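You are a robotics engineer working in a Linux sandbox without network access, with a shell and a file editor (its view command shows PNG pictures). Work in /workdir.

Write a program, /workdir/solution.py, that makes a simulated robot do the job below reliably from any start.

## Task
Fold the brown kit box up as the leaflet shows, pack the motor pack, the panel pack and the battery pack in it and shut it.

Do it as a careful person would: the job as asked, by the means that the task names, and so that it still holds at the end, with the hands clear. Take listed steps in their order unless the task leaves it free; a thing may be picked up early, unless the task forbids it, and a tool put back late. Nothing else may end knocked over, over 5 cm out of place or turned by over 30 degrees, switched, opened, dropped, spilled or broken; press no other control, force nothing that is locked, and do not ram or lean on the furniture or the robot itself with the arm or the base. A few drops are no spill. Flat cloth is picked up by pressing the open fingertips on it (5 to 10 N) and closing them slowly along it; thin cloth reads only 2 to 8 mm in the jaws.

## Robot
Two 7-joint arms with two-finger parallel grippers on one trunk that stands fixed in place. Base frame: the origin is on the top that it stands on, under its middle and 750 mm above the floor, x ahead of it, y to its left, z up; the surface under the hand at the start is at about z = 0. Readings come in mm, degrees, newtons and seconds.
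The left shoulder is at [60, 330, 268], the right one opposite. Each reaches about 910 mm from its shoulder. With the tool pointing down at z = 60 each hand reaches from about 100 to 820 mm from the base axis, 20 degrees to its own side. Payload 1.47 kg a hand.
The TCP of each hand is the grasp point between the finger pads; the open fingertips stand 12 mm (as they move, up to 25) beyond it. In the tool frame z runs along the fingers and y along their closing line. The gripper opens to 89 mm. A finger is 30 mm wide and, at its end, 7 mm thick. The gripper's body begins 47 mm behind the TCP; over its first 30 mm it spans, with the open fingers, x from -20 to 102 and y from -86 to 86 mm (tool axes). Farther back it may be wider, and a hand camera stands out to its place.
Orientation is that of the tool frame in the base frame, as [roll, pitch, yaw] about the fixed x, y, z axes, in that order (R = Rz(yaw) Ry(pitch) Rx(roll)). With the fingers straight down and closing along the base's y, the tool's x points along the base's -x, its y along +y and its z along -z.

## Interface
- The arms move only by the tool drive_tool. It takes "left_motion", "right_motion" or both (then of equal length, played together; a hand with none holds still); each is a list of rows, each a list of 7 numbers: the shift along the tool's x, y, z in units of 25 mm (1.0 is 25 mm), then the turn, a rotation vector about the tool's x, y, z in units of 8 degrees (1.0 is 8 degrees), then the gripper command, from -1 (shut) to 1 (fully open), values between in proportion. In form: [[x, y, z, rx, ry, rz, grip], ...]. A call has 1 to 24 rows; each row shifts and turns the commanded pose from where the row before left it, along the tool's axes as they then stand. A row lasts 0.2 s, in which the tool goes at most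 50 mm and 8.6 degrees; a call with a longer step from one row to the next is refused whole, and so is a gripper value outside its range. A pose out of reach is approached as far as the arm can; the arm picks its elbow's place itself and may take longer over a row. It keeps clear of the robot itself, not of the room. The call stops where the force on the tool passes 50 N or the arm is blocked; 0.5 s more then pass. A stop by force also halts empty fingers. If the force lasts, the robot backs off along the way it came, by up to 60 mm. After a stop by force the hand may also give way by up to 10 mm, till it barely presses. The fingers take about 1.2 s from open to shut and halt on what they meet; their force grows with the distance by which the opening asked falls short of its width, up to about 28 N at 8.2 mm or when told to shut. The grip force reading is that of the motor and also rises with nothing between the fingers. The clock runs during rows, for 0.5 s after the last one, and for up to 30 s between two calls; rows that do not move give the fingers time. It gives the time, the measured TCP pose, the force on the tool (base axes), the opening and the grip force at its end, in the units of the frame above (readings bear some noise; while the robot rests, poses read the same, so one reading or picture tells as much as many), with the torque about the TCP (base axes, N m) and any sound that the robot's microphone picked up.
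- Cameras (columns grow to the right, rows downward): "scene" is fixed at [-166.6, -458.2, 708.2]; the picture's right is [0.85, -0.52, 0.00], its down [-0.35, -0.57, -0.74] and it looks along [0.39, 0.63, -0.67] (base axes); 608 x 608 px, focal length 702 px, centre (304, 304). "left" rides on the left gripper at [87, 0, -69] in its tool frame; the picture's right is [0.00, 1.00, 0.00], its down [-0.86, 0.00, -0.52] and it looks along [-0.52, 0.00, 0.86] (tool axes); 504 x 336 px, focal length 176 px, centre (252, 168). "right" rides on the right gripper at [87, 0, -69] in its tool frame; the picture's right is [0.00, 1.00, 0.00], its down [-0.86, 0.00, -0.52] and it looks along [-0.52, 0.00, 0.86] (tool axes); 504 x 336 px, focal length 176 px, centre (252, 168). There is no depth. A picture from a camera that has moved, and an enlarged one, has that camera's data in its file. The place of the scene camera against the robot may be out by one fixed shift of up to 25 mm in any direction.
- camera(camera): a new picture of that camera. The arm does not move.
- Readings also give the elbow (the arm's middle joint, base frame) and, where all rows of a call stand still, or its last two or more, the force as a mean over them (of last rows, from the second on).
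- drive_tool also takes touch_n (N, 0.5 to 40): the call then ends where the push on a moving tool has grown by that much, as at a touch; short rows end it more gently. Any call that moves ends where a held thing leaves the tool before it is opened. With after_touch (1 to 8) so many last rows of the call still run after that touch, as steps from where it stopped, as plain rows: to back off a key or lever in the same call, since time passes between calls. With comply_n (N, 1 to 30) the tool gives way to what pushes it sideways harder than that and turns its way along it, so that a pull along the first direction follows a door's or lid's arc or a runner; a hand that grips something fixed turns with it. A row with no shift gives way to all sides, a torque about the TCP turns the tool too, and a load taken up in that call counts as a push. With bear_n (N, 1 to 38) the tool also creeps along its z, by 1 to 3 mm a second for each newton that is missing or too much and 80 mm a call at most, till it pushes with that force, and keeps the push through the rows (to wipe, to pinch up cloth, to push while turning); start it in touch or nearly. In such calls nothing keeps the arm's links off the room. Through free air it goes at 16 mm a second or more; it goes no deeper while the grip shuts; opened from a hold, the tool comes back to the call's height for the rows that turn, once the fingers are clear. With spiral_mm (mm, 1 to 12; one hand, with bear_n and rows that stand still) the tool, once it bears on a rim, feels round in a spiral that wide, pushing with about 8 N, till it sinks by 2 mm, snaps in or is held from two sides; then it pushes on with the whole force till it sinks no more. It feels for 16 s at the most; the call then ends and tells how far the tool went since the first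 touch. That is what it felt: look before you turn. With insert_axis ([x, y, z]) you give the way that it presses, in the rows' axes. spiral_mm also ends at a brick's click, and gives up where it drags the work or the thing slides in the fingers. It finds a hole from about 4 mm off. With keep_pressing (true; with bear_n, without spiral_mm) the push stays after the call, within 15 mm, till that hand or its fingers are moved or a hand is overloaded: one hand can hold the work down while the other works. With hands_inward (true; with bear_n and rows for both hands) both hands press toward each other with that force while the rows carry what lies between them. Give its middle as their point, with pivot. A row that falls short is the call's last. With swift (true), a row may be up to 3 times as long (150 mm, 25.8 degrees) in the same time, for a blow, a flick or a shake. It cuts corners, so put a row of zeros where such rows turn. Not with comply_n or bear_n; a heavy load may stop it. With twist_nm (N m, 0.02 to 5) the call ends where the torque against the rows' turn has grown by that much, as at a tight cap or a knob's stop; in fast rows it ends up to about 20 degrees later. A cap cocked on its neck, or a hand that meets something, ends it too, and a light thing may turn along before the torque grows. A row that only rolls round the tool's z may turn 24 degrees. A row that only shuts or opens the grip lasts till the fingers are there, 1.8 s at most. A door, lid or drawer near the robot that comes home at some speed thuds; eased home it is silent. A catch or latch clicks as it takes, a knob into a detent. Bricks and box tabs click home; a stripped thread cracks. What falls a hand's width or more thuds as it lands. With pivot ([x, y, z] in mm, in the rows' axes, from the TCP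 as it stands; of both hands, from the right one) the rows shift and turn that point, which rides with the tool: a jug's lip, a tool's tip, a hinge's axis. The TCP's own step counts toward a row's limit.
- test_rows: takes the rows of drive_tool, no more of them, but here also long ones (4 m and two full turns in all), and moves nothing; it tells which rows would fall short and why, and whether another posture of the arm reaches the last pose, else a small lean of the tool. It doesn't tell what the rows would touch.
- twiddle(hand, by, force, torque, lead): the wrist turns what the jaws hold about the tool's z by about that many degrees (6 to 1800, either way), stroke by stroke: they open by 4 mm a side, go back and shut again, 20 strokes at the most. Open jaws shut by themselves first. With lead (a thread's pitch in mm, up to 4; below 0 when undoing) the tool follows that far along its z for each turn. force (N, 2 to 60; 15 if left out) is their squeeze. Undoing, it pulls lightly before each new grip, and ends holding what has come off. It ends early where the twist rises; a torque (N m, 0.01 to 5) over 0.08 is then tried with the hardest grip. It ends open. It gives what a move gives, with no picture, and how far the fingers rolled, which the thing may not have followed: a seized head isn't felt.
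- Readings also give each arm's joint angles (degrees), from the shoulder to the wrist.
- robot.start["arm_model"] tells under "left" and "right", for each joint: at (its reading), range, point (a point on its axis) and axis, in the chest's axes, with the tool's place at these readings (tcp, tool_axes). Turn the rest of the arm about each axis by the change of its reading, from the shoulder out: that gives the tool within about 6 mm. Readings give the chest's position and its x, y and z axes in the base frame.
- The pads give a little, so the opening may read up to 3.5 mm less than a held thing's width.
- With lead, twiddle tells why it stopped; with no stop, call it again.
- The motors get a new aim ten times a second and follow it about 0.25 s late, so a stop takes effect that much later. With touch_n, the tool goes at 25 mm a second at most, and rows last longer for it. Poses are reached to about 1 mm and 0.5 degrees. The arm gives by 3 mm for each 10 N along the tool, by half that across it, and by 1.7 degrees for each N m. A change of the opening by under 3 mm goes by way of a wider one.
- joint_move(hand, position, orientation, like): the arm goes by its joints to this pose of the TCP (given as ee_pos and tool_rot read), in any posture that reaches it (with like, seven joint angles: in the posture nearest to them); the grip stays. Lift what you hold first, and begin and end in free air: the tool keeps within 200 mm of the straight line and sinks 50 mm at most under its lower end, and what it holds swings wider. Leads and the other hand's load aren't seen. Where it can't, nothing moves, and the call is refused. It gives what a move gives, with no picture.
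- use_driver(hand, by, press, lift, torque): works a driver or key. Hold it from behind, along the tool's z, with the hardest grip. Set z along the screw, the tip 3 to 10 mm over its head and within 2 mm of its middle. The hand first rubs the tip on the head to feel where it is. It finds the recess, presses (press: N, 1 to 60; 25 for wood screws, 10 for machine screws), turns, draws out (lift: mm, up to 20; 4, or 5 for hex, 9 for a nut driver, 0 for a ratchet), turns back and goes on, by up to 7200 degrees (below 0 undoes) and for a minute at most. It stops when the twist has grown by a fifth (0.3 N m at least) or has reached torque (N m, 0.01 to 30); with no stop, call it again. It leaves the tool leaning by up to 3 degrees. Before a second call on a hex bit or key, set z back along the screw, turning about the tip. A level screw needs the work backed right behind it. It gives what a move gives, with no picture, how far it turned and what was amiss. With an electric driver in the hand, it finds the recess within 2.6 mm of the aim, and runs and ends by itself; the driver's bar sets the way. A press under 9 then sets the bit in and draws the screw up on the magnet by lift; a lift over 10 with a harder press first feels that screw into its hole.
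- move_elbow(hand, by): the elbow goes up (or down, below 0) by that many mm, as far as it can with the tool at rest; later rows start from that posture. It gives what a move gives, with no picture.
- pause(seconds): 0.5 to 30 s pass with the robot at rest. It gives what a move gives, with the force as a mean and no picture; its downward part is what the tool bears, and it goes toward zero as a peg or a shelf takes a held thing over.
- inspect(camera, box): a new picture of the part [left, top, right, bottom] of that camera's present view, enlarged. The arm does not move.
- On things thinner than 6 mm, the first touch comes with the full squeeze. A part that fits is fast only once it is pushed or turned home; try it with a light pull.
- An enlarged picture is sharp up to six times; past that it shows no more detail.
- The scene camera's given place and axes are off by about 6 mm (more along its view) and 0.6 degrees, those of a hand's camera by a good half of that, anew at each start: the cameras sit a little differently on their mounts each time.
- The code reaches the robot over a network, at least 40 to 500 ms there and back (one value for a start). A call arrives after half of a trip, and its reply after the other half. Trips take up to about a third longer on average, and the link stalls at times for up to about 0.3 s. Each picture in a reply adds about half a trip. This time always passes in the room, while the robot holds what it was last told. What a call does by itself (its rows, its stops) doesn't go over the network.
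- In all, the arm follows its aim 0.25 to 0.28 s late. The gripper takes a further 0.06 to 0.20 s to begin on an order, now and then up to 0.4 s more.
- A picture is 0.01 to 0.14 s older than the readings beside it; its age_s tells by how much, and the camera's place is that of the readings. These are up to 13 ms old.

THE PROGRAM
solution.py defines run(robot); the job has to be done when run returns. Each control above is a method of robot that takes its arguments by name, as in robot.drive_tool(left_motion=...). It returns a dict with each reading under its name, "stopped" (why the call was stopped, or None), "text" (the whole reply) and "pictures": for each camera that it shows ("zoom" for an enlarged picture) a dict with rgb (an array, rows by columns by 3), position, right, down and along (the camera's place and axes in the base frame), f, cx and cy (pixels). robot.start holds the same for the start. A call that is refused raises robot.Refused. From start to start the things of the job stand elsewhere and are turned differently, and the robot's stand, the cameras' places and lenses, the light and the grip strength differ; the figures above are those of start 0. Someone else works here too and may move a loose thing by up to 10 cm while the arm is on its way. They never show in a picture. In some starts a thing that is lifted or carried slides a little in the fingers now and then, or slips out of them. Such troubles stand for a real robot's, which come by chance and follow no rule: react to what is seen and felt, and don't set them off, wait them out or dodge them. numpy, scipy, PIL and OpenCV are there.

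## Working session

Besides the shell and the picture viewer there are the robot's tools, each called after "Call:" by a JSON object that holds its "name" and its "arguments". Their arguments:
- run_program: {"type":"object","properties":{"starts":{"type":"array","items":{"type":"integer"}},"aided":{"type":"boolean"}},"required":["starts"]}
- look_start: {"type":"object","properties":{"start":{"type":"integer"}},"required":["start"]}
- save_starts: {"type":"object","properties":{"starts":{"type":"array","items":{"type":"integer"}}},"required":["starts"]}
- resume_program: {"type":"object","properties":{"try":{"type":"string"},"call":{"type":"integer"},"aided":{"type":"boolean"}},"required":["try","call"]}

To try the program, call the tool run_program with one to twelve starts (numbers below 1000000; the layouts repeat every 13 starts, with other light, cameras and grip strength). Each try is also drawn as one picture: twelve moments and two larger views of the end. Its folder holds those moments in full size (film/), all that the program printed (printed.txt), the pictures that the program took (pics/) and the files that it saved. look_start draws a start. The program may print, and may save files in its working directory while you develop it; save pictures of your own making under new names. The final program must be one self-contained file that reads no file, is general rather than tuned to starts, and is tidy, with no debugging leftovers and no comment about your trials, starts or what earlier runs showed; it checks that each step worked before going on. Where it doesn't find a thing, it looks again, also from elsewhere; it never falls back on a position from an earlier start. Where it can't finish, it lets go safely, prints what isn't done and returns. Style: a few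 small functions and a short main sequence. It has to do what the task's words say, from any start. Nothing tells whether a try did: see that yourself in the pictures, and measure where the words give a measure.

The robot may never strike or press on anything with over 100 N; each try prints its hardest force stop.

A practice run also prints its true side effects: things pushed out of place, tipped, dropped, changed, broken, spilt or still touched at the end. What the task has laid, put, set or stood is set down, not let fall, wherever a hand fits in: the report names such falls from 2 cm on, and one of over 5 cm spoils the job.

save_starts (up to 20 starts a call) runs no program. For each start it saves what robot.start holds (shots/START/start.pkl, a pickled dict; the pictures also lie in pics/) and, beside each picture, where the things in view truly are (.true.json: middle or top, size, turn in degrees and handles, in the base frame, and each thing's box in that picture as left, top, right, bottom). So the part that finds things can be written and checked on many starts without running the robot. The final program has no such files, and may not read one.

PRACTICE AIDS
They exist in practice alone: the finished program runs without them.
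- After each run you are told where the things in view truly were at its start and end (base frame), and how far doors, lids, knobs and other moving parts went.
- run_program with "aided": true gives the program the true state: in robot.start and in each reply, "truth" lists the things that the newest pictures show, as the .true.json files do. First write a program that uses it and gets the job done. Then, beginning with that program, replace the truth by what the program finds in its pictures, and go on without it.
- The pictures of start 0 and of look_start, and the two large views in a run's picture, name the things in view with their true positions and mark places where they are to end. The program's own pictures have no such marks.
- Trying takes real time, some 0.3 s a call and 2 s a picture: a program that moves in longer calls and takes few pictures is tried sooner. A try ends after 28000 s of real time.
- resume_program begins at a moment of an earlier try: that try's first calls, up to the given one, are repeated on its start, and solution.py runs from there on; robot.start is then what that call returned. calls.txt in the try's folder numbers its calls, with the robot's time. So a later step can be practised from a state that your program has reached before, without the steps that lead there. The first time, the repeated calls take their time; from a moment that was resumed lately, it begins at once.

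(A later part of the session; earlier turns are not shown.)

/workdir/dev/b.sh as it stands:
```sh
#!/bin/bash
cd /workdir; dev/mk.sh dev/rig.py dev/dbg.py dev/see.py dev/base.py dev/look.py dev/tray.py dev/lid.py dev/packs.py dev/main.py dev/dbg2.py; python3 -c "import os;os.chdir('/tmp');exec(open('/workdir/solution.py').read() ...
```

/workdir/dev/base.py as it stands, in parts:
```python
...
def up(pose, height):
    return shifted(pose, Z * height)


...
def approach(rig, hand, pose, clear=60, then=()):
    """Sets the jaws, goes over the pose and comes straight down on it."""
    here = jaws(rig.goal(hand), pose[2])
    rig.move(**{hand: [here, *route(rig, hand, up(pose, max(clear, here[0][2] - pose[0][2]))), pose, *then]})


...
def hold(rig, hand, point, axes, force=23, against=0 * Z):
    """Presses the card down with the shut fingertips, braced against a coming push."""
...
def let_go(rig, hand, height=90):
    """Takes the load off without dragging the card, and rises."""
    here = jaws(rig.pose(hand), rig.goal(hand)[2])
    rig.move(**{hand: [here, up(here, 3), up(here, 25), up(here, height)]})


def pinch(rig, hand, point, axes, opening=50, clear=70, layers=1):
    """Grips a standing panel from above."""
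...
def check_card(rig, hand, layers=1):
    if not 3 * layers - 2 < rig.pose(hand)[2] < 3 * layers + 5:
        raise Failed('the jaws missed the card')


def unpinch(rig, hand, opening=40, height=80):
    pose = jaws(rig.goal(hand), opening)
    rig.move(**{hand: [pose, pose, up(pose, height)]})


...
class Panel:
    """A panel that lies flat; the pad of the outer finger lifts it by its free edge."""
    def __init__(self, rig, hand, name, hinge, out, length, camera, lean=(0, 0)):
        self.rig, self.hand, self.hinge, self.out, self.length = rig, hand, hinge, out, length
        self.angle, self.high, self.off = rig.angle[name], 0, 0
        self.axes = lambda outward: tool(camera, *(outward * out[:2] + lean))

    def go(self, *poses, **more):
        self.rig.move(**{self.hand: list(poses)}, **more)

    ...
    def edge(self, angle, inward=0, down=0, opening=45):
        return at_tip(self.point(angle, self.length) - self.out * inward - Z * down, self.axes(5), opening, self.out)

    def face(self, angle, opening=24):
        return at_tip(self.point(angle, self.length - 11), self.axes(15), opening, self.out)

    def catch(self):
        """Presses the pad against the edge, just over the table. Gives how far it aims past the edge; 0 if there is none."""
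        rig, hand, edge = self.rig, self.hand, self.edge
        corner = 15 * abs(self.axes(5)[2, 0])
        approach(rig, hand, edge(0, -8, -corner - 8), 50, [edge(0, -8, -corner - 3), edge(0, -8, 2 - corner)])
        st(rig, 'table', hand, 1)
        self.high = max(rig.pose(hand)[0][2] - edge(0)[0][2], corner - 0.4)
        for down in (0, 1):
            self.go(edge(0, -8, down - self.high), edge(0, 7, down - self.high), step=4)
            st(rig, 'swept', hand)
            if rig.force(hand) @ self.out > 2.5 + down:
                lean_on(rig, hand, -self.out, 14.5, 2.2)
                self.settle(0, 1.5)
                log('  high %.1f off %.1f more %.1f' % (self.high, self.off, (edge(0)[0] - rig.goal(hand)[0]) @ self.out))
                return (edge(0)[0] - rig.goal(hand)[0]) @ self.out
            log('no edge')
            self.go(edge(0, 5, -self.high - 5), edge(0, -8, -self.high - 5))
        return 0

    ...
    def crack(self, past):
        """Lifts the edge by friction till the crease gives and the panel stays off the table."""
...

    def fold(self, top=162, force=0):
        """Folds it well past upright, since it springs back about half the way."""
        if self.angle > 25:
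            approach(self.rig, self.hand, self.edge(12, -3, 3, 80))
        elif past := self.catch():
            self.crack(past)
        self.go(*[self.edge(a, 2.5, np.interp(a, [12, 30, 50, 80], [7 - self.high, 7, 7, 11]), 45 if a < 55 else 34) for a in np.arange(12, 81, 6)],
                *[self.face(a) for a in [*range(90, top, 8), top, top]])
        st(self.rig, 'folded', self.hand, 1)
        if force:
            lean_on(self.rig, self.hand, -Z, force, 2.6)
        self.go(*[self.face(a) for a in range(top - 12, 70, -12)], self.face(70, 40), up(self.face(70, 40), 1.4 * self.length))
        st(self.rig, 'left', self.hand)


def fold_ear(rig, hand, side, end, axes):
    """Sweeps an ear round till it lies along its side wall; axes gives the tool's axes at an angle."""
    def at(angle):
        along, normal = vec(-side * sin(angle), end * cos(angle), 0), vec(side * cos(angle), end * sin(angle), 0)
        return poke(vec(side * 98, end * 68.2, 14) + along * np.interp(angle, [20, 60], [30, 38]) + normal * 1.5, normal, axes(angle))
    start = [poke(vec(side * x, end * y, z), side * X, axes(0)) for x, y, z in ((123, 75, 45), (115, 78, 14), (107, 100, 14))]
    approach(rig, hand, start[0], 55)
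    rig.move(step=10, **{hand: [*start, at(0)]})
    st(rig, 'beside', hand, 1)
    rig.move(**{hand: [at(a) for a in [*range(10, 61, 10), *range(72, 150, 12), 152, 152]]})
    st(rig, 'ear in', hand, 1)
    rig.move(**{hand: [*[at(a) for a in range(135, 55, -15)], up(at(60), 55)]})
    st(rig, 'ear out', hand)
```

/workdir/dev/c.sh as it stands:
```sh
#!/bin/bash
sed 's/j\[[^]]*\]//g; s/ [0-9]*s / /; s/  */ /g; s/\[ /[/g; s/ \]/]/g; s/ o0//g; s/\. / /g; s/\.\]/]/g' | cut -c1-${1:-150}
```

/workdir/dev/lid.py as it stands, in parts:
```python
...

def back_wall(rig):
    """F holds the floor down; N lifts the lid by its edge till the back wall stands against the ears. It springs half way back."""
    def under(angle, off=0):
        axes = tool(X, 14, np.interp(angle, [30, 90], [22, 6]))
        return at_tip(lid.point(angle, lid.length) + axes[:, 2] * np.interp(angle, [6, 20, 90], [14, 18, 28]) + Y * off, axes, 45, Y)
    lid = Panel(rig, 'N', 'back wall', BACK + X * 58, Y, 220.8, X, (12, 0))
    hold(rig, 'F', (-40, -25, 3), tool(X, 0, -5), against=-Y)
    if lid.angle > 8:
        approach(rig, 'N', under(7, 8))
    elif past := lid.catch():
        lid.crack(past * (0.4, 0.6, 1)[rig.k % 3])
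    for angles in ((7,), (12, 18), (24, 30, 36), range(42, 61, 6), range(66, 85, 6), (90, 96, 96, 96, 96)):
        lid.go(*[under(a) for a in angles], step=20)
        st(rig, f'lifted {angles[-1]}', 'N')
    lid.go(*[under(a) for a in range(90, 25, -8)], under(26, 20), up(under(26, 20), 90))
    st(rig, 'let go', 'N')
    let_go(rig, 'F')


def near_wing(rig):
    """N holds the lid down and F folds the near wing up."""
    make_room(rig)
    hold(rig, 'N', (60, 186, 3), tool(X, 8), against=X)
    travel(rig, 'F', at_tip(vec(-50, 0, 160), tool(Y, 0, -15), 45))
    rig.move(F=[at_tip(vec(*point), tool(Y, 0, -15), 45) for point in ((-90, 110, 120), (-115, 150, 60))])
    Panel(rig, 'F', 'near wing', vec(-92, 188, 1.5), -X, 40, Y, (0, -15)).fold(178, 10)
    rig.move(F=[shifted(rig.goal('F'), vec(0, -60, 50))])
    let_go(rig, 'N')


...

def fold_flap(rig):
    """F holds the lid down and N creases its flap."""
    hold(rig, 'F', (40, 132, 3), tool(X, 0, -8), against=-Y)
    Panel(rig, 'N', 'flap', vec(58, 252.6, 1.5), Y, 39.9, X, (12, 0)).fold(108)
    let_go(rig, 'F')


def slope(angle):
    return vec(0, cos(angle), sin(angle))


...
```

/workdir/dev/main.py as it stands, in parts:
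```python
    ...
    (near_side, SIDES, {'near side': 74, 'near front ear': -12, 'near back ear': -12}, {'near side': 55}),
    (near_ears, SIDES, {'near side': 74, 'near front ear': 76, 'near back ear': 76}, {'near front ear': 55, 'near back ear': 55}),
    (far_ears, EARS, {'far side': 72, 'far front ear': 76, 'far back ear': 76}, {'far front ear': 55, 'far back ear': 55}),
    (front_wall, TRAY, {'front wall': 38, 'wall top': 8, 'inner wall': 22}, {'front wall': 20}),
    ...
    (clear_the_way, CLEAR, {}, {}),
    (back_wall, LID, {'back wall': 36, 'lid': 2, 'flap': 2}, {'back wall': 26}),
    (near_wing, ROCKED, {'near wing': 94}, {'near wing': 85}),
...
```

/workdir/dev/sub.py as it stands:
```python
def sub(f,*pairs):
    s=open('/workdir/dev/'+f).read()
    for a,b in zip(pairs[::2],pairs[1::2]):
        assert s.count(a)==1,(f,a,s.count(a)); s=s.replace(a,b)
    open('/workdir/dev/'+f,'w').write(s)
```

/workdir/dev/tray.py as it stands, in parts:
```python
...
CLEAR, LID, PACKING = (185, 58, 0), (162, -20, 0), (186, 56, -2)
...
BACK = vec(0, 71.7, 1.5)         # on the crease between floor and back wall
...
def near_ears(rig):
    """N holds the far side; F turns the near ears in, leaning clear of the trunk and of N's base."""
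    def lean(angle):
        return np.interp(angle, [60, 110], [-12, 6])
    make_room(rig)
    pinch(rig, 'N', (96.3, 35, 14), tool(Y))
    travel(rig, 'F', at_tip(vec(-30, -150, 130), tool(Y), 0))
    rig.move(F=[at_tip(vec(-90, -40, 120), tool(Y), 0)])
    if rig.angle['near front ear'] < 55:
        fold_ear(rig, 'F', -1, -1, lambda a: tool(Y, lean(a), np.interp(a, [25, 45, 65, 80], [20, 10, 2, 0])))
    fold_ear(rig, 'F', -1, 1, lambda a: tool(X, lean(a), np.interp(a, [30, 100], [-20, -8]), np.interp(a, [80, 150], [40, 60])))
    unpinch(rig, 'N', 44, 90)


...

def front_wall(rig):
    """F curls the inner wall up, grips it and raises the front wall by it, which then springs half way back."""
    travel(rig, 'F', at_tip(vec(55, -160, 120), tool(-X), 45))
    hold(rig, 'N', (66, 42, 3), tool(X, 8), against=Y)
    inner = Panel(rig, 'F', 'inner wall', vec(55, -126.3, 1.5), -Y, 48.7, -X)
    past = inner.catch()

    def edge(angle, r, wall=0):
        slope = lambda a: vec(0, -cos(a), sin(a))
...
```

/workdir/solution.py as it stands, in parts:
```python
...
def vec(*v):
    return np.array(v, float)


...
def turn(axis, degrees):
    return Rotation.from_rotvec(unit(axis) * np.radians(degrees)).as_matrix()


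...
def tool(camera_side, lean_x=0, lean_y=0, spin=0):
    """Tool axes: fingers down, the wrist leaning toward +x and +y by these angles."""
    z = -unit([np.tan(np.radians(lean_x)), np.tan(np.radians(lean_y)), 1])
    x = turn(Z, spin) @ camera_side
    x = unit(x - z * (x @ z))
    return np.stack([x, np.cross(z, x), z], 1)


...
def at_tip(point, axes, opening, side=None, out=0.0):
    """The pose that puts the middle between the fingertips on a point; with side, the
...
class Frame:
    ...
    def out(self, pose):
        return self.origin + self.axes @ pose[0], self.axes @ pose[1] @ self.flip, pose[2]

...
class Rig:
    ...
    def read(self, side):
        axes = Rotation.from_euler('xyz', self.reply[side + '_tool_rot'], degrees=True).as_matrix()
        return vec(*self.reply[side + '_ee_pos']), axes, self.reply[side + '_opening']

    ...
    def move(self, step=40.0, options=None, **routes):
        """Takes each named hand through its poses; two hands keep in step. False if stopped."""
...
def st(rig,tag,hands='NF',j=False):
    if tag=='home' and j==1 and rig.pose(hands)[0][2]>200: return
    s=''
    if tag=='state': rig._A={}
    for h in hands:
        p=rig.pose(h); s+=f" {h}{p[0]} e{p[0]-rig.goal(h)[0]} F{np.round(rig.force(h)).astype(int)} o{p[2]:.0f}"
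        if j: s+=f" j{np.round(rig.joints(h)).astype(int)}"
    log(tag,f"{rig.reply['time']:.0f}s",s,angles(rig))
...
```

```bash
cd /workdir; cat runs/083*/log.txt | cut -c1-400 | tail -48
```

```text
state 228s  N[96.3 39.7 38.9] e[0. 0. 0.] F[0 1 0] o3 j[ 29 -16   6 171   4  25 123] F[-79.  -98.5  91.4] e[0. 0. 0.] F[0 0 0] o0 j[ 79  -2  10 144 -18  42  10]  fbe=-8 ffe=-8 fs=90 nbe=-18 nfe=77 ns=75 box[0 0 2] 0
20 -12 -6 1O47 | 1O47 | 1O47
20 -12 -14 1O28 | 1O28 | 1O28
20 -12 -22 1O4 | 1O4 | 1O4
20 -12 -30 ok | ok | 10O9
20 0 -6 1O51 | 1O51 | 1O51
20 0 -14 1O23 | 1O23 | 1O23
20 0 -22 ok | 10O7 | 10O24
20 0 -30 ok | ok | 10O15
40 -12 -6 1O35 | 1O35 | 1O35
40 -12 -14 1O14 | 1O14 | 1O14
every row is in reach
40 -12 -22 ok | 11O9 | 9B10
40 -12 -30 ok | ok | 10O5
40 0 -6 1O38 | 1O38 | 1O38
40 0 -14 1O18 | 1O18 | 1O18
40 0 -22 ok | 10O4 | 9O9
40 0 -30 ok | ok | 10O7
55 -12 -6 1O27 | 1O27 | 1O27
55 -12 -14 1O24 | 1O24 | 1O24
55 -12 -22 1O12 | 1O12 | 1O12
55 -12 -30 ok | ok | 10O4
55 0 -6 1O30 | 1O30 | 1O30
55 0 -14 1O8 | 1O8 | 1O8
55 0 -22 ok | 10O5 | 9O7
55 0 -30 ok | ok | 10O6
70 -12 -6 1O34 | 1O34 | 1O34
70 -12 -14 1O36 | 1O36 | 1O36
70 -12 -22 1O33 | 1O33 | 1O33
70 -12 -30 1O26 | 1O26 | 1O26
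70 0 -6 1O36 | 1O36 | 1O36
70 0 -14 1O25 | 1O25 | 1O25
70 0 -22 1O16 | 1O16 | 1O16
70 0 -30 ok | 12O4 | 10O6
90 -12 -6 1O48 | 1O48 | 1O48
90 -12 -14 1O56 | 1O56 | 1O56
90 -12 -22 1O61 | 1O61 | 1O61
90 -12 -30 1O64 | 1O64 | 1O64
90 0 -6 1O50 | 1O50 | 1O50
90 0 -14 1O49 | 1O49 | 1O49
90 0 -22 1O52 | 1O52 | 1O52
90 0 -30 1O48 | 1O48 | 1O48
```

```bash
cd /workdir; python3 - <<'E'
exec(open('/workdir/dev/sub.py').read())
sub('tray.py',"tool(X, lean(a), np.interp(a, [30, 100], [-20, -8]), np.interp(a, [80, 150], [40, 60]))","tool(X, lean(a), -26, 38)")
E
dev/b.sh; cat >> solution.py <<'E'
STEPS = STEPS[:13] + ((lambda rig: None, PACKING, {}, {}),)
E
```

```text
(no output)
```

Call:
{"name": "run_program", "arguments": {"starts": [0,10,11], "aided": true}}

```text
start 0: the program ran to its end; ended at 816 s after 487 calls; force stops 0; side effects: none; picture: runs/084_start0/film.png
truly, at the start (base frame, mm): brown kit box middle [163.0, 152.0, 2.0], turned 0.0 degrees; motor pack middle [318.0, -121.0, 22.0], turned 127.0 degrees; brown kit box inside top [163.0, 154.0, 3.0], turned 0.0 degrees; panel pack middle [252.0, -162.0, 17.0], turned 118.0 degrees; box leaflet middle [420.0, 187.0, 133.0], turned -88.0 degrees; pack board middle [252.0, -162.0, 4.0], turned 122.0 degrees; brown kit box right front ear middle [284.0, 56.0, 2.0], turned to -0.0 degrees (shut 90.0, open 0.0); brown kit box right side middle [284.0, 153.0, 2.0], turned to 0.0 degrees (shut 90.0, open 0.0); brown kit box right back ear middle [283.0, 248.0, 2.0], turned to 0.0 degrees (shut 90.0, open 0.0); brown kit box inner wall middle [164.0, 2.0, 2.0], turned to 0.0 degrees (shut 90.0, open 0.0); brown kit box wall top middle [164.0, 29.0, 2.0], turned to -0.0 degrees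 (shut 90.0, open 0.0); brown kit box right lid wing middle [272.0, 342.0, 2.0], turned to 0.0 degrees (shut 90.0, open 0.0); brown kit box front wall middle [164.0, 57.0, 2.0], turned to -0.0 degrees (shut 90.0, open 0.0)
truly, at the end (base frame, mm): brown kit box middle [165.0, -12.0, 6.0], turned -1.0 degrees; motor pack middle [319.0, -118.0, 22.0], turned 127.0 degrees; brown kit box inside top [165.0, -10.0, 8.0], turned -1.0 degrees; panel pack middle [252.0, -159.0, 17.0], turned 118.0 degrees; battery pack middle [186.0, -200.0, 18.0], turned 130.0 degrees; brown kit box right back ear middle [235.0, 54.0, 32.0], turned to 92.8 degrees (shut 90.0, open 0.0); brown kit box left back ear middle [95.0, 56.0, 28.0], turned to 91.9 degrees (shut 90.0, open 0.0); brown kit box back wall middle [166.0, 84.0, 5.0], turned to 0.2 degrees (shut 90.0, open 0.0); brown kit box wall top middle [163.0, -80.0, 55.0], turned to 89.1 degrees (shut 90.0, open 0.0); brown kit box right side middle [261.0, -13.0, 33.0], turned to 89.8 degrees (shut 90.0, open 0.0); brown kit box left side middle [67.0, -10.0, 27.0], turned to 89.2 degrees (shut 90.0, open 0.0); brown kit box inner wall middle [163.0, -76.0, 31.0], turned to 90.0 degrees (shut 90.0, open 0.0); brown kit box front wall middle [163.0, -84.0, 31.0], turned to 89.4 degrees (shut 90.0, open 0.0); brown kit box lid middle [168.0, 174.0, 5.0], turned to 0.1 degrees (shut 90.0, open 0.0); brown kit box right lid wing middle [278.0, 176.0, 8.0], turned to 0.6 degrees (shut 90.0, open 0.0); brown kit box left lid wing middle [58.0, 179.0, 2.0], turned to 1.5 degrees (shut 90.0, open 0.0)
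truly, parts that move: brown kit box right front ear turns from 90 (shut) to 0 (open) degrees: -0 at the start, -23 to 144.1 on the way, 89.6 at the end; brown kit box right side turns from 90 (shut) to 0 (open) degrees: 0 at the start, 0 to 145.5 on the way, 89.8 at the end; brown kit box right back ear turns from 90 (shut) to 0 (open) degrees: 0 at the start, -23 to 172 on the way, 92.8 at the end; brown kit box inner wall turns from 90 (shut) to 0 (open) degrees: 0 at the start, 0 to 108.9 on the way, 90 at the end; brown kit box wall top turns from 90 (shut) to 0 (open) degrees: -0 at the start, -0 to 96.2 on the way, 89.1 at the end; brown kit box right lid wing turns from 90 (shut) to 0 (open) degrees: 0 at the start, 0 to 0.8 on the way, 0.6 at the end; brown kit box front wall turns from 90 (shut) to 0 (open) degrees: -0 at the start, -0.2 to 90.6 on the way, 89.4 at the end; brown kit box lid turns from 90 (shut) to 0 (open) degrees: 0 at the start, -0.2 to 0.3 on the way, 0.1 at the end
0
far_ears: a pose was out of reach
back_wall: the edge slipped off the pad
back_wall: the edge slipped off the pad
back_wall: the edge slipped off the pad
back_wall: the edge slipped off the pad
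Stopped: back_wall did not work. Not done: back wall, near wing, far wing, fold flap, <lambda>

start 10: the program ran to its end; ended at 844 s after 522 calls; force stops 0; side effects: none; picture: runs/084_start10/film.png
truly, at the start (base frame, mm): brown kit box middle [73.0, -180.0, 2.0], turned -172.0 degrees; motor pack middle [155.0, 72.0, 22.0], turned -1.0 degrees; brown kit box inside top [73.0, -182.0, 3.0], turned -172.0 degrees; panel pack middle [163.0, 150.0, 17.0], turned -10.0 degrees; battery pack middle [171.0, 228.0, 18.0], turned 2.0 degrees; brown kit box left back ear middle [206.0, -257.0, 2.0], turned to 0.0 degrees (shut 90.0, open 0.0); brown kit box left lid wing middle [209.0, -352.0, 2.0], turned to 0.0 degrees (shut 90.0, open 0.0); brown kit box left side middle [192.0, -163.0, 2.0], turned to 0.0 degrees (shut 90.0, open 0.0); pack board middle [163.0, 150.0, 4.0], turned -6.0 degrees; brown kit box left front ear middle [178.0, -66.0, 2.0], turned to -0.0 degrees (shut 90.0, open 0.0); brown kit box back wall middle [87.0, -275.0, 2.0], turned to -0.0 degrees (shut 90.0, open 0.0); brown kit box lid middle [100.0, -365.0, 2.0], turned to 0.0 degrees (shut 90.0, open 0.0)
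truly, at the end (base frame, mm): brown kit box middle [163.0, 19.0, 9.0], turned -179.0 degrees; motor pack middle [248.0, 386.0, 14.0], turned 0.0 degrees; brown kit box inside top [163.0, 18.0, 10.0], turned -179.0 degrees; panel pack middle [167.0, 155.0, 17.0], turned -6.0 degrees; battery pack middle [170.0, 233.0, 18.0], turned 6.0 degrees; brown kit box right back ear middle [95.0, -51.0, 30.0], turned to 91.4 degrees (shut 90.0, open 0.0); brown kit box left back ear middle [234.0, -46.0, 29.0], turned to 94.4 degrees (shut 90.0, open 0.0); brown kit box back wall middle [166.0, -76.0, 4.0], turned to -2.2 degrees (shut 90.0, open 0.0); brown kit box wall top middle [161.0, 86.0, 60.0], turned to 89.1 degrees (shut 90.0, open 0.0); brown kit box right side middle [66.0, 16.0, 33.0], turned to 89.3 degrees (shut 90.0, open 0.0); brown kit box left side middle [259.0, 21.0, 33.0], turned to 91.5 degrees (shut 90.0, open 0.0); brown kit box inner wall middle [162.0, 83.0, 36.0], turned to 90.1 degrees (shut 90.0, open 0.0); brown kit box lid middle [168.0, -167.0, 3.0], turned to 6.4 degrees (shut 90.0, open 0.0); brown kit box front wall middle [161.0, 90.0, 36.0], turned to 89.4 degrees (shut 90.0, open 0.0); brown kit box right lid wing middle [58.0, -172.0, 3.0], turned to 0.4 degrees (shut 90.0, open 0.0); brown kit box left lid wing middle [278.0, -167.0, 4.0], turned to 0.5 degrees (shut 90.0, open 0.0)
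truly, parts that move: brown kit box left back ear turns from 90 (shut) to 0 (open) degrees: 0 at the start, -23.7 to 172 on the way, 94.4 at the end; brown kit box left lid wing turns from 90 (shut) to 0 (open) degrees: 0 at the start, 0 to 0.6 on the way, 0.5 at the end; brown kit box left side turns from 90 (shut) to 0 (open) degrees: 0 at the start, 0 to 146 on the way, 91.5 at the end; brown kit box left front ear turns from 90 (shut) to 0 (open) degrees: -0 at the start, -23.7 to 149.7 on the way, 89.6 at the end; brown kit box back wall turns from 90 (shut) to 0 (open) degrees: -0 at the start, -2.3 to 2.1 on the way, -2.2 at the end; brown kit box lid turns from 90 (shut) to 0 (open) degrees: 0 at the start, -0.2 to 26 on the way, 6.4 at the end; brown kit box lid flap turns from 90 (shut) to 0 (open) degrees: 0 at the start, 0 to 4.1 on the way, 1.4 at the end; brown kit box front wall turns from 90 (shut) to 0 (open) degrees: -0 at the start, -0.2 to 90.5 on the way, 89.4 at the end
10
far_ears: a pose was out of reach
back_wall: the edge slipped off the pad
back_wall: the edge slipped off the pad
back_wall: the edge slipped off the pad
back_wall: the edge slipped off the pad
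Stopped: back_wall did not work. Not done: back wall, near wing, far wing, fold flap, <lambda>

start 11: the program ran to its end; ended at 464 s after 279 calls; force stops 1, the hardest at 50 N; side effects: kit box left back ear is still touched; picture: runs/084_start11/film.png
truly, at the start (base frame, mm): brown kit box middle [158.0, 107.0, 2.0], turned 7.0 degrees; motor pack middle [90.0, -182.0, 22.0], turned -78.0 degrees; brown kit box inside top [157.0, 109.0, 3.0], turned 7.0 degrees; panel pack middle [167.0, -173.0, 17.0], turned -87.0 degrees; battery pack middle [245.0, -163.0, 18.0], turned -75.0 degrees; box leaflet middle [440.0, 1.0, 133.0], turned -84.0 degrees; brown kit box right side middle [277.0, 123.0, 2.0], turned to 0.0 degrees (shut 90.0, open 0.0); brown kit box right front ear middle [290.0, 26.0, 2.0], turned to -0.0 degrees (shut 90.0, open 0.0); brown kit box right back ear middle [265.0, 217.0, 2.0], turned to 0.0 degrees (shut 90.0, open 0.0); pack board middle [167.0, -173.0, 4.0], turned -83.0 degrees; brown kit box front wall middle [170.0, 12.0, 2.0], turned to -0.0 degrees (shut 90.0, open 0.0); brown kit box inner wall middle [177.0, -41.0, 2.0], turned to 0.0 degrees (shut 90.0, open 0.0); brown kit box wall top middle [173.0, -15.0, 2.0], turned to -0.0 degrees (shut 90.0, open 0.0); brown kit box right lid wing middle [242.0, 309.0, 2.0], turned to 0.0 degrees (shut 90.0, open 0.0); brown kit box back wall middle [145.0, 202.0, 2.0], turned to -0.0 degrees (shut 90.0, open 0.0)
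truly, at the end (base frame, mm): brown kit box middle [58.0, 180.0, 2.0], turned -15.0 degrees; motor pack middle [90.0, -182.0, 22.0], turned -78.0 degrees; brown kit box inside top [58.0, 182.0, 3.0], turned -15.0 degrees; panel pack middle [167.0, -173.0, 17.0], turned -87.0 degrees; battery pack middle [245.0, -163.0, 18.0], turned -75.0 degrees; brown kit box right front ear middle [142.0, 56.0, 18.0], turned to -4.9 degrees (shut 90.0, open 0.0); brown kit box right side middle [166.0, 151.0, 20.0], turned to 50.1 degrees (shut 90.0, open 0.0); brown kit box front wall middle [33.0, 88.0, 2.0], turned to 0.1 degrees (shut 90.0, open 0.0); brown kit box wall top middle [26.0, 61.0, 2.0], turned to 0.6 degrees (shut 90.0, open 0.0); brown kit box inner wall middle [19.0, 35.0, 2.0], turned to 0.7 degrees (shut 90.0, open 0.0); brown kit box right back ear middle [166.0, 229.0, 37.0], turned to 74.4 degrees (shut 90.0, open 0.0); brown kit box left front ear middle [-42.0, 128.0, 36.0], turned to 73.9 degrees (shut 90.0, open 0.0); brown kit box left side middle [-46.0, 208.0, 23.0], turned to 62.7 degrees (shut 90.0, open 0.0); brown kit box back wall middle [83.0, 272.0, 2.0], turned to -0.0 degrees (shut 90.0, open 0.0); brown kit box left back ear middle [-5.0, 269.0, 35.0], turned to 86.8 degrees (shut 90.0, open 0.0); pack board middle [167.0, -173.0, 4.0], turned -83.0 degrees
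truly, parts that move: brown kit box right side turns from 90 (shut) to 0 (open) degrees: 0 at the start, 0 to 144.7 on the way, 50.1 at the end; brown kit box right front ear turns from 90 (shut) to 0 (open) degrees: -0 at the start, -20.8 to -0 on the way, -4.9 at the end; brown kit box right back ear turns from 90 (shut) to 0 (open) degrees: 0 at the start, -20.8 to 148.2 on the way, 74.4 at the end; brown kit box front wall turns from 90 (shut) to 0 (open) degrees: -0 at the start, -0 to 0.5 on the way, 0.1 at the end; brown kit box inner wall turns from 90 (shut) to 0 (open) degrees: 0 at the start, 0 to 1.3 on the way, 0.7 at the end; brown kit box wall top turns from 90 (shut) to 0 (open) degrees: -0 at the start, -0 to 1.3 on the way, 0.6 at the end; brown kit box right lid wing turns from 90 (shut) to 0 (open) degrees: 0 at the start, 0 to 0.3 on the way, 0.3 at the end; brown kit box back wall turns from 90 (shut) to 0 (open) degrees: -0 at the start, -0.1 to 0.1 on the way, -0 at the end
11
far_ears: a pose was out of reach
far_ears: stopped in row 9 (right hand): the force on the tool passed its limit at 50 N (the readings are from after the stop); the commanded pose is now the measured one
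far_ears: a pose was out of reach
Stopped: far_ears did not work. Not done: far ears, front wall, roll wall, firm ears, clear the way, back wall, near wing, far wing, fold flap, <lambda>
```

```bash
cd /workdir; sed -n '/near_side done/,/far_ears done/p' runs/084_start0/log.txt | grep -v "^bring\|^reset" | cut -c1-300 | sed 's/  */ /g; s/\[ /[/g; s/ e\[0. 0. 0.\]//g' ; echo; sed -n '/near_ears done/,$p' runs/084_start11/log.txt | grep -v "^bring\|^reset" | cut -c1-260| sed 's/  */ /g; s/\[ /[/g; s/ e\[0. 0. 0.\]//g' | head -34
```

```text
==== near_side done, calls 135
state 204s fbe=-9 ffe=-9 fs=75 nbe=-15 nfe=-15 ns=76 box[0 1 2] -0
 see look True err[-0.2 -0.2] 0.2 moved [-0. 0.5] 
pinched 218s N[96.8 35.4 39.4] e[0.5 0.4 1. ] F[-1 0 2] o3 j[29 -16 6 171 5 25 123] fs=90 box[0 1 2] -0
beside 227s F[-111.7 -95.8 36.1] F[-1 -1 1] o0 j[81 17 13 130 -18 55 17] nfe=10 ns=82 box[1 0 2] -0
ear in 231s F[-70.3 -49.8 37.7] F[0 0 0] o0 j[66 13 14 137 5 32 -16] nfe=148 ns=72 box[0 1 2] -0
ear out 233s F[-77.9 -102.3 92. ] F[0 -1 0] o0 nfe=76 ns=68 box[0 1 2] -0
beside 238s F[-121.3 85.9 31.1] e[-1.4 0.1 -0.1] F[0 1 2] o0 j[91 27 -5 124 -68 7 116] nbe=-2 ns=77 box[1 1 2] -0
ear in 242s F[-61.8 28.7 36.3] e[-0.7 -0.1 0.1] F[0 -2 1] o0 j[41 26 31 138 -43 -4 73] nbe=151 ns=74 box[0 0 2] -0
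ear out 245s F[-72.7 84. 92.7] F[0 0 0] o0 nbe=78 ns=61 box[0 0 2] -0
 see look_round True err[-0.3 -1.4] 0.1 moved [-0.1 -1.1] ns=61/61 nfe=76/75 nbe=76/78
==== near_ears done, calls 157
state 255s fbe=-9 ffe=-9 fs=75 nbe=78 nfe=75 ns=61 box[0 1 2] -0
 see look True err[-0.5 -0.8] 0.0 moved [-0.2 0.6] 
pinched 264s F[96. -0.1 38.2] F[0 0 0] o3 j[66 26 0 116 0 38 -26] fs=90 box[0 1 2] -0
carried 266s F[95.5 -0.7 38.8] F[0 -1 0] o3 j[70 23 1 121 -1 36 -18] box[-1 0 2] 0
 see look_round True err[-2.4 -2. ] -0.4 moved [-3.5 -0.9] 
 see look True err[-2.6 -2.5] -0.4 BIGERR moved [-0.2 -0.5] 
hold 284s F[-50.1 -17. 28.1] e[-0.2 3.7 7.2] F[1 -2 15] o0 j[77 17 11 136 -8 23 5] fs=75 box[3 2 2] 0
beside 292s N[113.5 98.5 36.9] F[1 1 0] o0 j[76 -49 -72 172 -56 57 -30] fbe=13 fs=83 box[3 2 2] 0
ear in 296s N[75.7 50.1 39.9] F[-1 0 0] o0 j[86 -46 -67 174 -49 52 -20] fbe=148 fs=69 box[3 2 2] 0
ear out 298s N[76.6 102.9 92.5] F[0 -1 -1] o0 fbe=76 box[3 2 2] 0
beside 303s N[119.6 -101.2 41.4] e[8.9 -3. 4.6] F[14 -1 10] o0 j[145 -19 -95 151 -20 34 -23] ffe=-2 fs=32 box[-13 0 2] -10
ear in 307s N[76.7 -51.7 40. ] e[0.5 -1.3 0.8] F[0 -4 1] o0 j[118 -25 -72 163 -29 35 -17] box[-73 26 2] 1
ear out 309s N[76.8 -104. 91.4] F[0 0 0] o0 ffe=-6 fs=53 box[-72 29 2] -9
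 see look_round True err[-0.5 -0.4] 0.0 moved [-72.1 28.7] fs=54/53 ffe=-5/-6 fbe=75/75
AGAIN far_ears
state 318s fbe=75 ffe=-6 fs=53 nbe=77 nfe=74 ns=61 box[1 0 2] -0
 see look True err[0. 0.2] -0.0 moved [0.5 0.5] 
pinched 327s F[95.7 0.4 41. ] e[-0.6 0.4 2.6] F[-1 0 5] o3 j[67 23 13 122 -8 36 5] fs=89 box[-1 3 2] 0
carried 330s F[96.2 0.3 41.1] e[-0.1 0.3 2.7] F[-1 0 6] o3 j[60 24 12 120 -7 37 -14] box[-1 2 2] 0
 see look_round True err[-1.4 -1.5] -0.2 moved [-3.4 0.5] 
 see look True err[-1.3 -1.4] -0.3 moved [0.1 0.1] 
hold 346s F[-49. -17.5 28.2] e[0.4 3.3 7.1] F[0 -1 14] o0 j[64 18 23 135 -18 24 12] fs=70 box[1 2 2] 0
beside 355s N[111.8 -98.6 37.2] F[1 -1 0] o0 j[144 -22 -95 152 -26 35 -18] ffe=15 fs=80 box[1 3 2] 0
ear in 358s N[75.5 -50.2 38.9] F[0 0 1] o0 j[119 -27 -75 163 -33 37 -14] ffe=144 fs=71 box[1 3 2] 0
 ! 215 left hand out of reach, approached as far as the arm can: row 8 (row 8: the arm would meet the other arm; short by 11.0 mm and 0.0 degrees)
TROUBLE far_ears a pose was out of reach
at 361s N[78.2 -103.8 80.2] F[-1 0 0] o0 j[127 -27 -72 153 -24 44 -12] F[-49. -17.4 28.2] e[0.4 3.4 7.1] F[1 -1 13] o0 j[64 18 23 135 -18 24 12] ffe=74 box[1 3 2] 0
 see look_round True err[-0.7 -1.6] -0.5 moved [-1.4 1.8] fs=69/69 ffe=77/74 fbe=74/75
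AGAIN far_ears
state 378s fbe=75 ffe=74 fs=69 nbe=77 nfe=74 ns=61 box[1 2 2] 1
 see look True err[-0.3 -1.3] -0.6 moved [0.4 0.3] 
hold 389s F[-49.2 -16.7 28.1] e[-0.1 3.1 6. ] F[-1 0 13] o0 j[61 19 26 134 -20 24 14] box[0 1 2] 1
 see look_round True err[-0.6 -1.3] -0.6 moved [-0.3 0.1] fs=68/69 ffe=77/74 fbe=75/75
==== far_ears done, calls 241

==== near_ears done, calls 138
state 232s fbe=-8 ffe=-8 fs=74 nbe=76 nfe=75 ns=59 box[1 1 2] 0
 see look True err[-1. 0.1] -0.4 moved [-0. 0.6] 
pinched 240s F[95.4 0.6 38.6] F[0 0 0] o3 j[65 26 1 116 -1 38 -25] fs=90 box[-1 0 2] 0
carried 243s F[95.8 0.6 39.5] F[0 0 -1] o3 j[69 23 2 120 -2 37 -18] box[-1 0 2] 0
 see look_round True err[-2.5 -0.5] -0.2 moved [-3.5 -0.5] 
 see look True err[-2.1 -0.7] -0.2 moved [0.3 -0.2] 
hold 260s F[-49.7 -16.7 28.3] e[-0.4 3.3 6.7] F[1 -2 13] o0 j[74 17 13 136 -10 23 6] fs=74 box[1 2 2] 0
beside 268s N[111.9 97.5 36.8] F[1 0 0] o0 j[76 -50 -73 172 -56 57 -30] fbe=13 fs=84 box[1 2 2] 0
ear in 272s N[75.4 50.6 39.4] F[0 1 0] o0 j[86 -47 -68 174 -50 52 -19] fbe=148 fs=69 box[1 2 2] 0
ear out 274s N[77.2 103.8 91.5] F[0 0 1] o0 fbe=76 box[1 2 2] 0
beside 279s N[118. -101.1 40.5] e[7.4 -2.9 3.7] F[12 -1 8] o0 j[144 -20 -95 152 -22 34 -22] ffe=-2 fs=31 box[-15 1 2] -9
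ear in 282s N[75.8 -52.3 38.8] e[-0.4 -1.9 -0.4] F[1 -2 2] o0 j[119 -25 -73 163 -29 35 -16] fs=28 box[-73 28 2] 1
ear out 285s N[75.2 -103.3 91.2] F[0 0 0] o0 ffe=-5 fs=52 box[-71 30 2] -10
 see look_round True err[-1.8 -0. ] 0.3 moved [-72.8 30.7] fs=52/52 ffe=-5/-5 fbe=76/75
AGAIN far_ears
state 293s fbe=75 ffe=-5 fs=52 nbe=77 nfe=75 ns=60 box[2 0 2] -0
 see look True err[-1.8 0. ] 0.3 moved [0. 0.] 
pinched 302s F[95.1 1.5 40.9] e[-1.2 1.5 2.5] F[-2 0 4] o3 j[68 23 12 122 -8 36 6] fs=90 nbe=80 box[-2 3 2] -0
carried 305s F[96.5 2. 41. ] e[0.2 2. 2.6] F[-1 0 4] o3 j[59 24 12 120 -8 36 -13] nbe=76 box[0 4 2] 0
 see look_round True err[-1.8 -0.8] -0.1 moved [-3.8 3.2] 
 see look True err[-1.8 -1.3] -0.1 moved [-0. -0.5] 
hold 322s F[-50.1 -16.9 27.9] e[0.9 2.7 6.9] F[1 0 14] o0 j[65 19 22 134 -16 24 11] fs=69 box[2 1 2] 0
beside 330s N[116.5 -100.8 39.2] e[5.9 -2.6 2.4] F[10 -1 6] o0 j[143 -24 -94 152 -28 36 -16] ffe=-2 fs=29 box[-14 3 2] -12
ear in 334s N[74.7 -51.4 38.4] e[-1.5 -1.1 -0.8] F[1 0 2] o0 j[119 -28 -75 163 -34 37 -12] fs=26 box[-69 30 2] -6
 ! 197 left hand out of reach, approached as far as the arm can: row 8 (row 8: the arm would meet the other arm; short by 13.0 mm and 0.0 degrees)
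TROUBLE far_ears a pose was out of reach
at 336s N[75. -103.9 78.1] F[-1 1 0] o0 j[127 -28 -72 154 -27 44 -10] F[-52.9 -16.9 28. ] e[-1.9 2.7 7. ] F[-4 -1 13] o0 j[65 19 23 134 -16 24 11] ffe=-5 fs=50 nbe=88 box[-65 31 2] -15
 see look_round True err[-1.6 0. ] -0.2 moved [-66.8 31.5] fs=51/51 ffe=-5/-5 fbe=75/75
AGAIN far_ears
state 352s fbe=75 ffe=-5 fs=51 nbe=88 nfe=74 ns=62 box[2 0 2] 0
 see look True err[-1. 0.8] -0.3 moved [0.6 0.7] 
pinched 361s F[96.3 0.8 41.4] e[0. 0.8 3. ] F[0 0 5] o3 j[58 23 22 122 -14 36 15] fs=90 box[0 0 2] 0
carried 363s F[96. 1.5 41.3] e[-0.3 1.5 2.9] F[-1 1 5] o3 j[49 25 23 120 -16 37 -7] nbe=76 box[0 2 2] 0
```

```bash
cd /workdir; for s in 0 10; do sed -n '/clear_the_way done/,$p' runs/084_start$s/log.txt | grep -v "^bring\|^reset\|^at \|see look True" | dev/c.sh 150 | head -26; echo; done
```

```text
==== clear_the_way done, calls 360
state fbe=93 ffe=90 fs=90 fw=89 iw=90 nbe=92 nfe=90 ns=89 wt=89 box[0 1 2] 0
pinched N[96.2 38.5 37.8] e[0 0 0] F[0 -1 0] o3 box[-1 -1 2] -0
carried N[97.2 37.8 39.7] e[1 -0.7 1.9] F[-1 0 7] o3 bw=3 box[1 -3 6] 0 t3
 see look_round True err[-0.8 -0.6] 0.1 moved [0.2 -4.6] 
hold F[-39.3 -23.2 29.5] e[0.1 0.7 6.7] F[-2 -9 25] bw=1 box[1 5 6] 0 t3
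table N[62.1 279.8 29.1] e[-0.7 -0.3 3.2] F[-4 -1 12] o46 box[1 7 6] 1 t2
swept N[66.9 271.8 31.1] e[4.1 6.7 2] F[3 25 9] o50 box[1 3 6] 0 t2
lean N[66.9 271.8 31.1] e[4.1 6.7 2] F[3 25 9] o50 box[1 3 6] 0 t2
 high 4.3 off -1.2 more 8.2
 ! 385 stopped in row 3 (left hand): the held thing left the tool
first N[63 240.8 140.1] e[0 0 0] F[0 0 0] o45 box[1 3 6] -1 t3
TROUBLE back_wall the edge slipped off the pad
 see look_round True err[-0.3 -0.8] -0.6 moved [2.2 4.2] floor=2/0 bw=5/0 lid=-5/0 flap=2/1
AGAIN back_wall
state fbe=93 ffe=90 fs=90 fw=89 iw=90 nbe=92 nfe=90 ns=89 wt=89 box[0 1 6] 1 t2
hold F[-39 -23.8 29.9] e[-0.1 0.4 5.9] F[0 -7 22] box[2 4 6] 1 t3
table N[63.2 278.6 28.4] e[0.3 -1.5 2.5] F[-3 -1 11] o46 box[2 5 6] 1 t2
swept N[67 271 31] e[4.2 5.9 2.6] F[3 24 6] o50 box[2 1 6] 0 t2
lean N[67 271 31] e[4.2 5.9 2.6] F[3 24 6] o50 box[2 1 6] 0 t2
 high 3.6 off -0.4 more 7.4
 ! 413 stopped in row 3 (left hand): the held thing left the tool
first N[62.4 241.1 138.9] e[0 0 0] F[0 0 0] o44 box[2 3 6] 0 t3
TROUBLE back_wall the edge slipped off the pad
 see look_round True err[0.8 -0.4] 0.4 moved [3 3.1] floor=2/0 bw=6/0 lid=-6/0 flap=0/1
AGAIN back_wall

==== clear_the_way done, calls 387
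state fbe=95 ffe=90 fs=90 fw=89 iw=90 nbe=92 nfe=90 ns=90 wt=89 box[-1 0 2] 0
pinched N[94.5 37.2 38.3] e[0 0 0] F[0 0 0] o3 box[-2 -2 2] 0
carried N[95.9 34.8 41.8] e[1.4 -2.4 3.5] F[0 3 11] o3 box[-1 -5 11] -0 t3
 see look_round True err[-0.2 0.5] 0.2 moved [-0.2 -5.5] 
hold F[-39 -22.4 34.6] e[1.7 1.1 7.7] F[0 -8 21] box[1 4 9] 0 t1
table N[62 279.4 27.8] e[-0.9 -0.6 1.9] F[-4 1 13] o46 box[1 6 9] 0 t1
swept N[66.2 269.7 28.3] e[3.4 4.6 0.5] F[5 16 0] o48 box[0 1 9] -1
lean N[66.2 269.7 28.3] e[3.4 4.6 0.5] F[5 16 0] o48 box[0 1 9] -1
 high 3.0 off 0.9 more 6.1
first N[63.4 239.8 138.7] e[0.6 1.2 0.3] F[2 3 1] o46 flap=4 lid=26 box[0 2 8] -1 t2
TROUBLE back_wall the edge slipped off the pad
 see look_round True err[0 0.3] 0.1 moved [3.4 2.4] floor=5/0 bw=1/-2 lid=0/6 flap=2/4
AGAIN back_wall
state fbe=94 ffe=90 fs=92 flap=4 fw=89 iw=90 lid=6 nbe=92 nfe=90 ns=89 wt=89 box[0 0 9] 0 t3
hold F[-40.4 -21.7 34.5] e[0.7 2.7 6.2] F[-1 -8 22] box[0 6 8] 0 t2
table N[62.2 280.7 27.8] e[-0.6 0.7 1.9] F[-4 2 10] o46 flap=1 box[1 8 8] -1 t2
swept N[66.4 270.4 28.2] e[3.6 5.3 0.4] F[6 17 0] o48 box[-1 3 9] -2 t2
lean N[66.4 270.4 28.2] e[3.6 5.3 0.4] F[6 17 0] o48 box[-1 3 9] -2 t2
 high 3.0 off 0.2 more 6.8
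first N[62.3 238.3 138.8] e[0 0 0] F[0 0 0] o44 box[0 4 8] -2 t3
TROUBLE back_wall the edge slipped off the pad
 see look_round True err[0.5 0.2] -0.3 moved [0.6 4.8] floor=4/0 bw=1/-2 lid=0/6 flap=3/1
AGAIN back_wall
state fbe=94 ffe=90 fs=92 fw=89 iw=90 lid=6 nbe=92 nfe=90 ns=89 wt=89 box[-1 0 9] -0 t3
hold F[-40.5 -21.7 34.3] e[-0.9 1.1 8] F[-1 -7 24] box[-2 5 8] -0 t3
```

```bash
cd /workdir; cat >> dev/sub.py <<'E'
def cut(f,a,b,new):
    s=open('/workdir/dev/'+f).read(); i=s.index(a); j=s.index(b,i) if b else len(s)
    open('/workdir/dev/'+f,'w').write(s[:i]+new+s[j:])
E
sed -n '/    def fold(self/,/^def fold_ear/p' dev/base.py; cat > /tmp/e.py <<'E'
exec(open('/workdir/dev/sub.py').read())
sub('base.py',"((123, 75, 45), (115, 78, 14), (107, 100, 14))","((134, 72, 45), (117, 78, 14), (107, 100, 14))",
"""        self.angle, self.high, self.off = rig.angle[name], 0, 0
        self.axes = lambda outward: tool(camera, *(outward * out[:2] + lean))
""","""        self.axes = lambda outward: tool(camera, *(outward * out[:2] + lean))
        self.angle, self.high, self.off = rig.angle[name], 15 * abs(self.axes(5)[2, 0]), 0
""","""        rig, hand, edge = self.rig, self.hand, self.edge
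        corner = 15 * abs(self.axes(5)[2, 0])
""","""        rig, hand, edge, corner = self.rig, self.hand, self.edge, self.high
""")
cut('base.py',"    def fold(self","        st(self.rig, 'folded'",'''    def curl(self, top):
        """Gets the pad under the edge and pushes it up."""
        if self.angle > 18:
            approach(self.rig, self.hand, self.edge(12, -3, 3 - self.high, 80))
        elif past := self.catch():
            self.crack(past)
        self.go(*[self.edge(a, 2.5, np.interp(a, [12, 30, 50, 80], [7 - self.high, 7, 7, 11]), 45 if a < 55 else 34) for a in range(12, top, 6)])

    def fold(self, top=162, force=0):
        """Folds it well past upright, since it springs back about half the way."""
        self.curl(80)
        self.go(*[self.face(a) for a in [*range(90, top, 8), top, top]])
''')
cut('tray.py',"    if rig.angle['near front ear'] < 55:","def front_wall",'''    if rig.angle['near back ear'] < 55:
        fold_ear(rig, 'F', -1, 1, lambda a: tool(X, lean(a), -26, 38))
    if rig.angle['near front ear'] < 55:
        fold_ear(rig, 'F', -1, -1, lambda a: tool(Y, lean(a), np.interp(a, [25, 45, 65, 80], [20, 10, 2, 0])))
    unpinch(rig, 'N', 44, 90)


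def far_ears(rig):
    """F holds the near side and N turns the far ears in."""
    pinch(rig, 'F', (-96.3, 0, 14), tool(Y), 60)
    if rig.angle['far back ear'] < 55:
        fold_ear(rig, 'N', 1, 1, lambda a: tool(-Y, 12))
    if rig.angle['far front ear'] < 55:
        fold_ear(rig, 'N', 1, -1, lambda a: tool(-Y, 8))
    unpinch(rig, 'F', 44, 90)


''')
cut('lid.py',"def back_wall","def near_wing",'''def lid_flap(rig):
    """F holds the lid down, so that N can bend the flap."""
    hold(rig, 'F', (40, 132, 3), tool(X, 0, -8), against=-Y)
    return Panel(rig, 'N', 'flap', vec(58, 252.6, 1.5), Y, 39.9, X, (12, 0))


def back_wall(rig):
    """N turns the lid's edge up far enough to grip it, and lifts the lid till the back wall
    stands against the ears, while F holds the floor down. It springs half way back."""
    def grip(angle, opening=0):
        bent = 56 + 0.7 * angle
        point = BACK + X * 58 + 180.9 * slope(angle) + 20 * slope(bent) + Z * min(angle, 6)
        return at_tip(point, turn(X, bent - 90) @ tool(X, 12), opening, Y)
    if rig.angle['back wall'] > 25:
        return
    lid_flap(rig).curl(50)
    st(rig, 'curled', 'N', 1)
    rig.move(N=[grip(0, 30), grip(0, 14), *[grip(0)] * 3])
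    st(rig, 'gripped', 'N', 1)
    check_card(rig, 'N')
    rig.angle['flap'] = 56
    let_go(rig, 'F', 110)
    hold(rig, 'F', (-40, -25, 3), tool(X, 0, -5), 15)
    rig.move(step=20, N=[grip(a) for a in [*range(5, 96, 5), *[96] * 8]])
    st(rig, 'lifted', 'NF', 1)
    rig.move(N=[grip(a) for a in range(92, 35, -8)])
    unpinch(rig, 'N', 50, 60)
    st(rig, 'let go', 'N')
    let_go(rig, 'F')


''')
cut('lid.py','def fold_flap',"def slope",'''def fold_flap(rig):
    lid_flap(rig).fold(108)
    let_go(rig, 'F')


''')
sub('main.py',"{'back wall': 36, 'lid': 2, 'flap': 2}, {'back wall': 26}","{'back wall': 36, 'lid': 2, 'flap': 24}, {'back wall': 25}",
"{'near side': 74, 'near front ear': 76, 'near back ear': 76}","{'near side': 70, 'near front ear': 76, 'near back ear': 76}",
"{'far side': 72, 'far front ear': 76, 'far back ear': 76}","{'far side': 70, 'near side': 74, 'far front ear': 76, 'far back ear': 76}")
E
python3 /tmp/e.py; dev/b.sh; cat >> solution.py <<'E'
STEPS = STEPS[:13] + ((lambda rig: None, PACKING, {}, {}),)
E
mkdir -p dev/old/v085; cp dev/*.py dev/old/v085/
```

```text
    def fold(self, top=162, force=0):
        """Folds it well past upright, since it springs back about half the way."""
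        if self.angle > 25:
            approach(self.rig, self.hand, self.edge(12, -3, 3, 80))
        elif past := self.catch():
            self.crack(past)
        self.go(*[self.edge(a, 2.5, np.interp(a, [12, 30, 50, 80], [7 - self.high, 7, 7, 11]), 45 if a < 55 else 34) for a in np.arange(12, 81, 6)],
                *[self.face(a) for a in [*range(90, top, 8), top, top]])
        st(self.rig, 'folded', self.hand, 1)
        if force:
            lean_on(self.rig, self.hand, -Z, force, 2.6)
        self.go(*[self.face(a) for a in range(top - 12, 70, -12)], self.face(70, 40), up(self.face(70, 40), 1.4 * self.length))
        st(self.rig, 'left', self.hand)


def fold_ear(rig, hand, side, end, axes):
```

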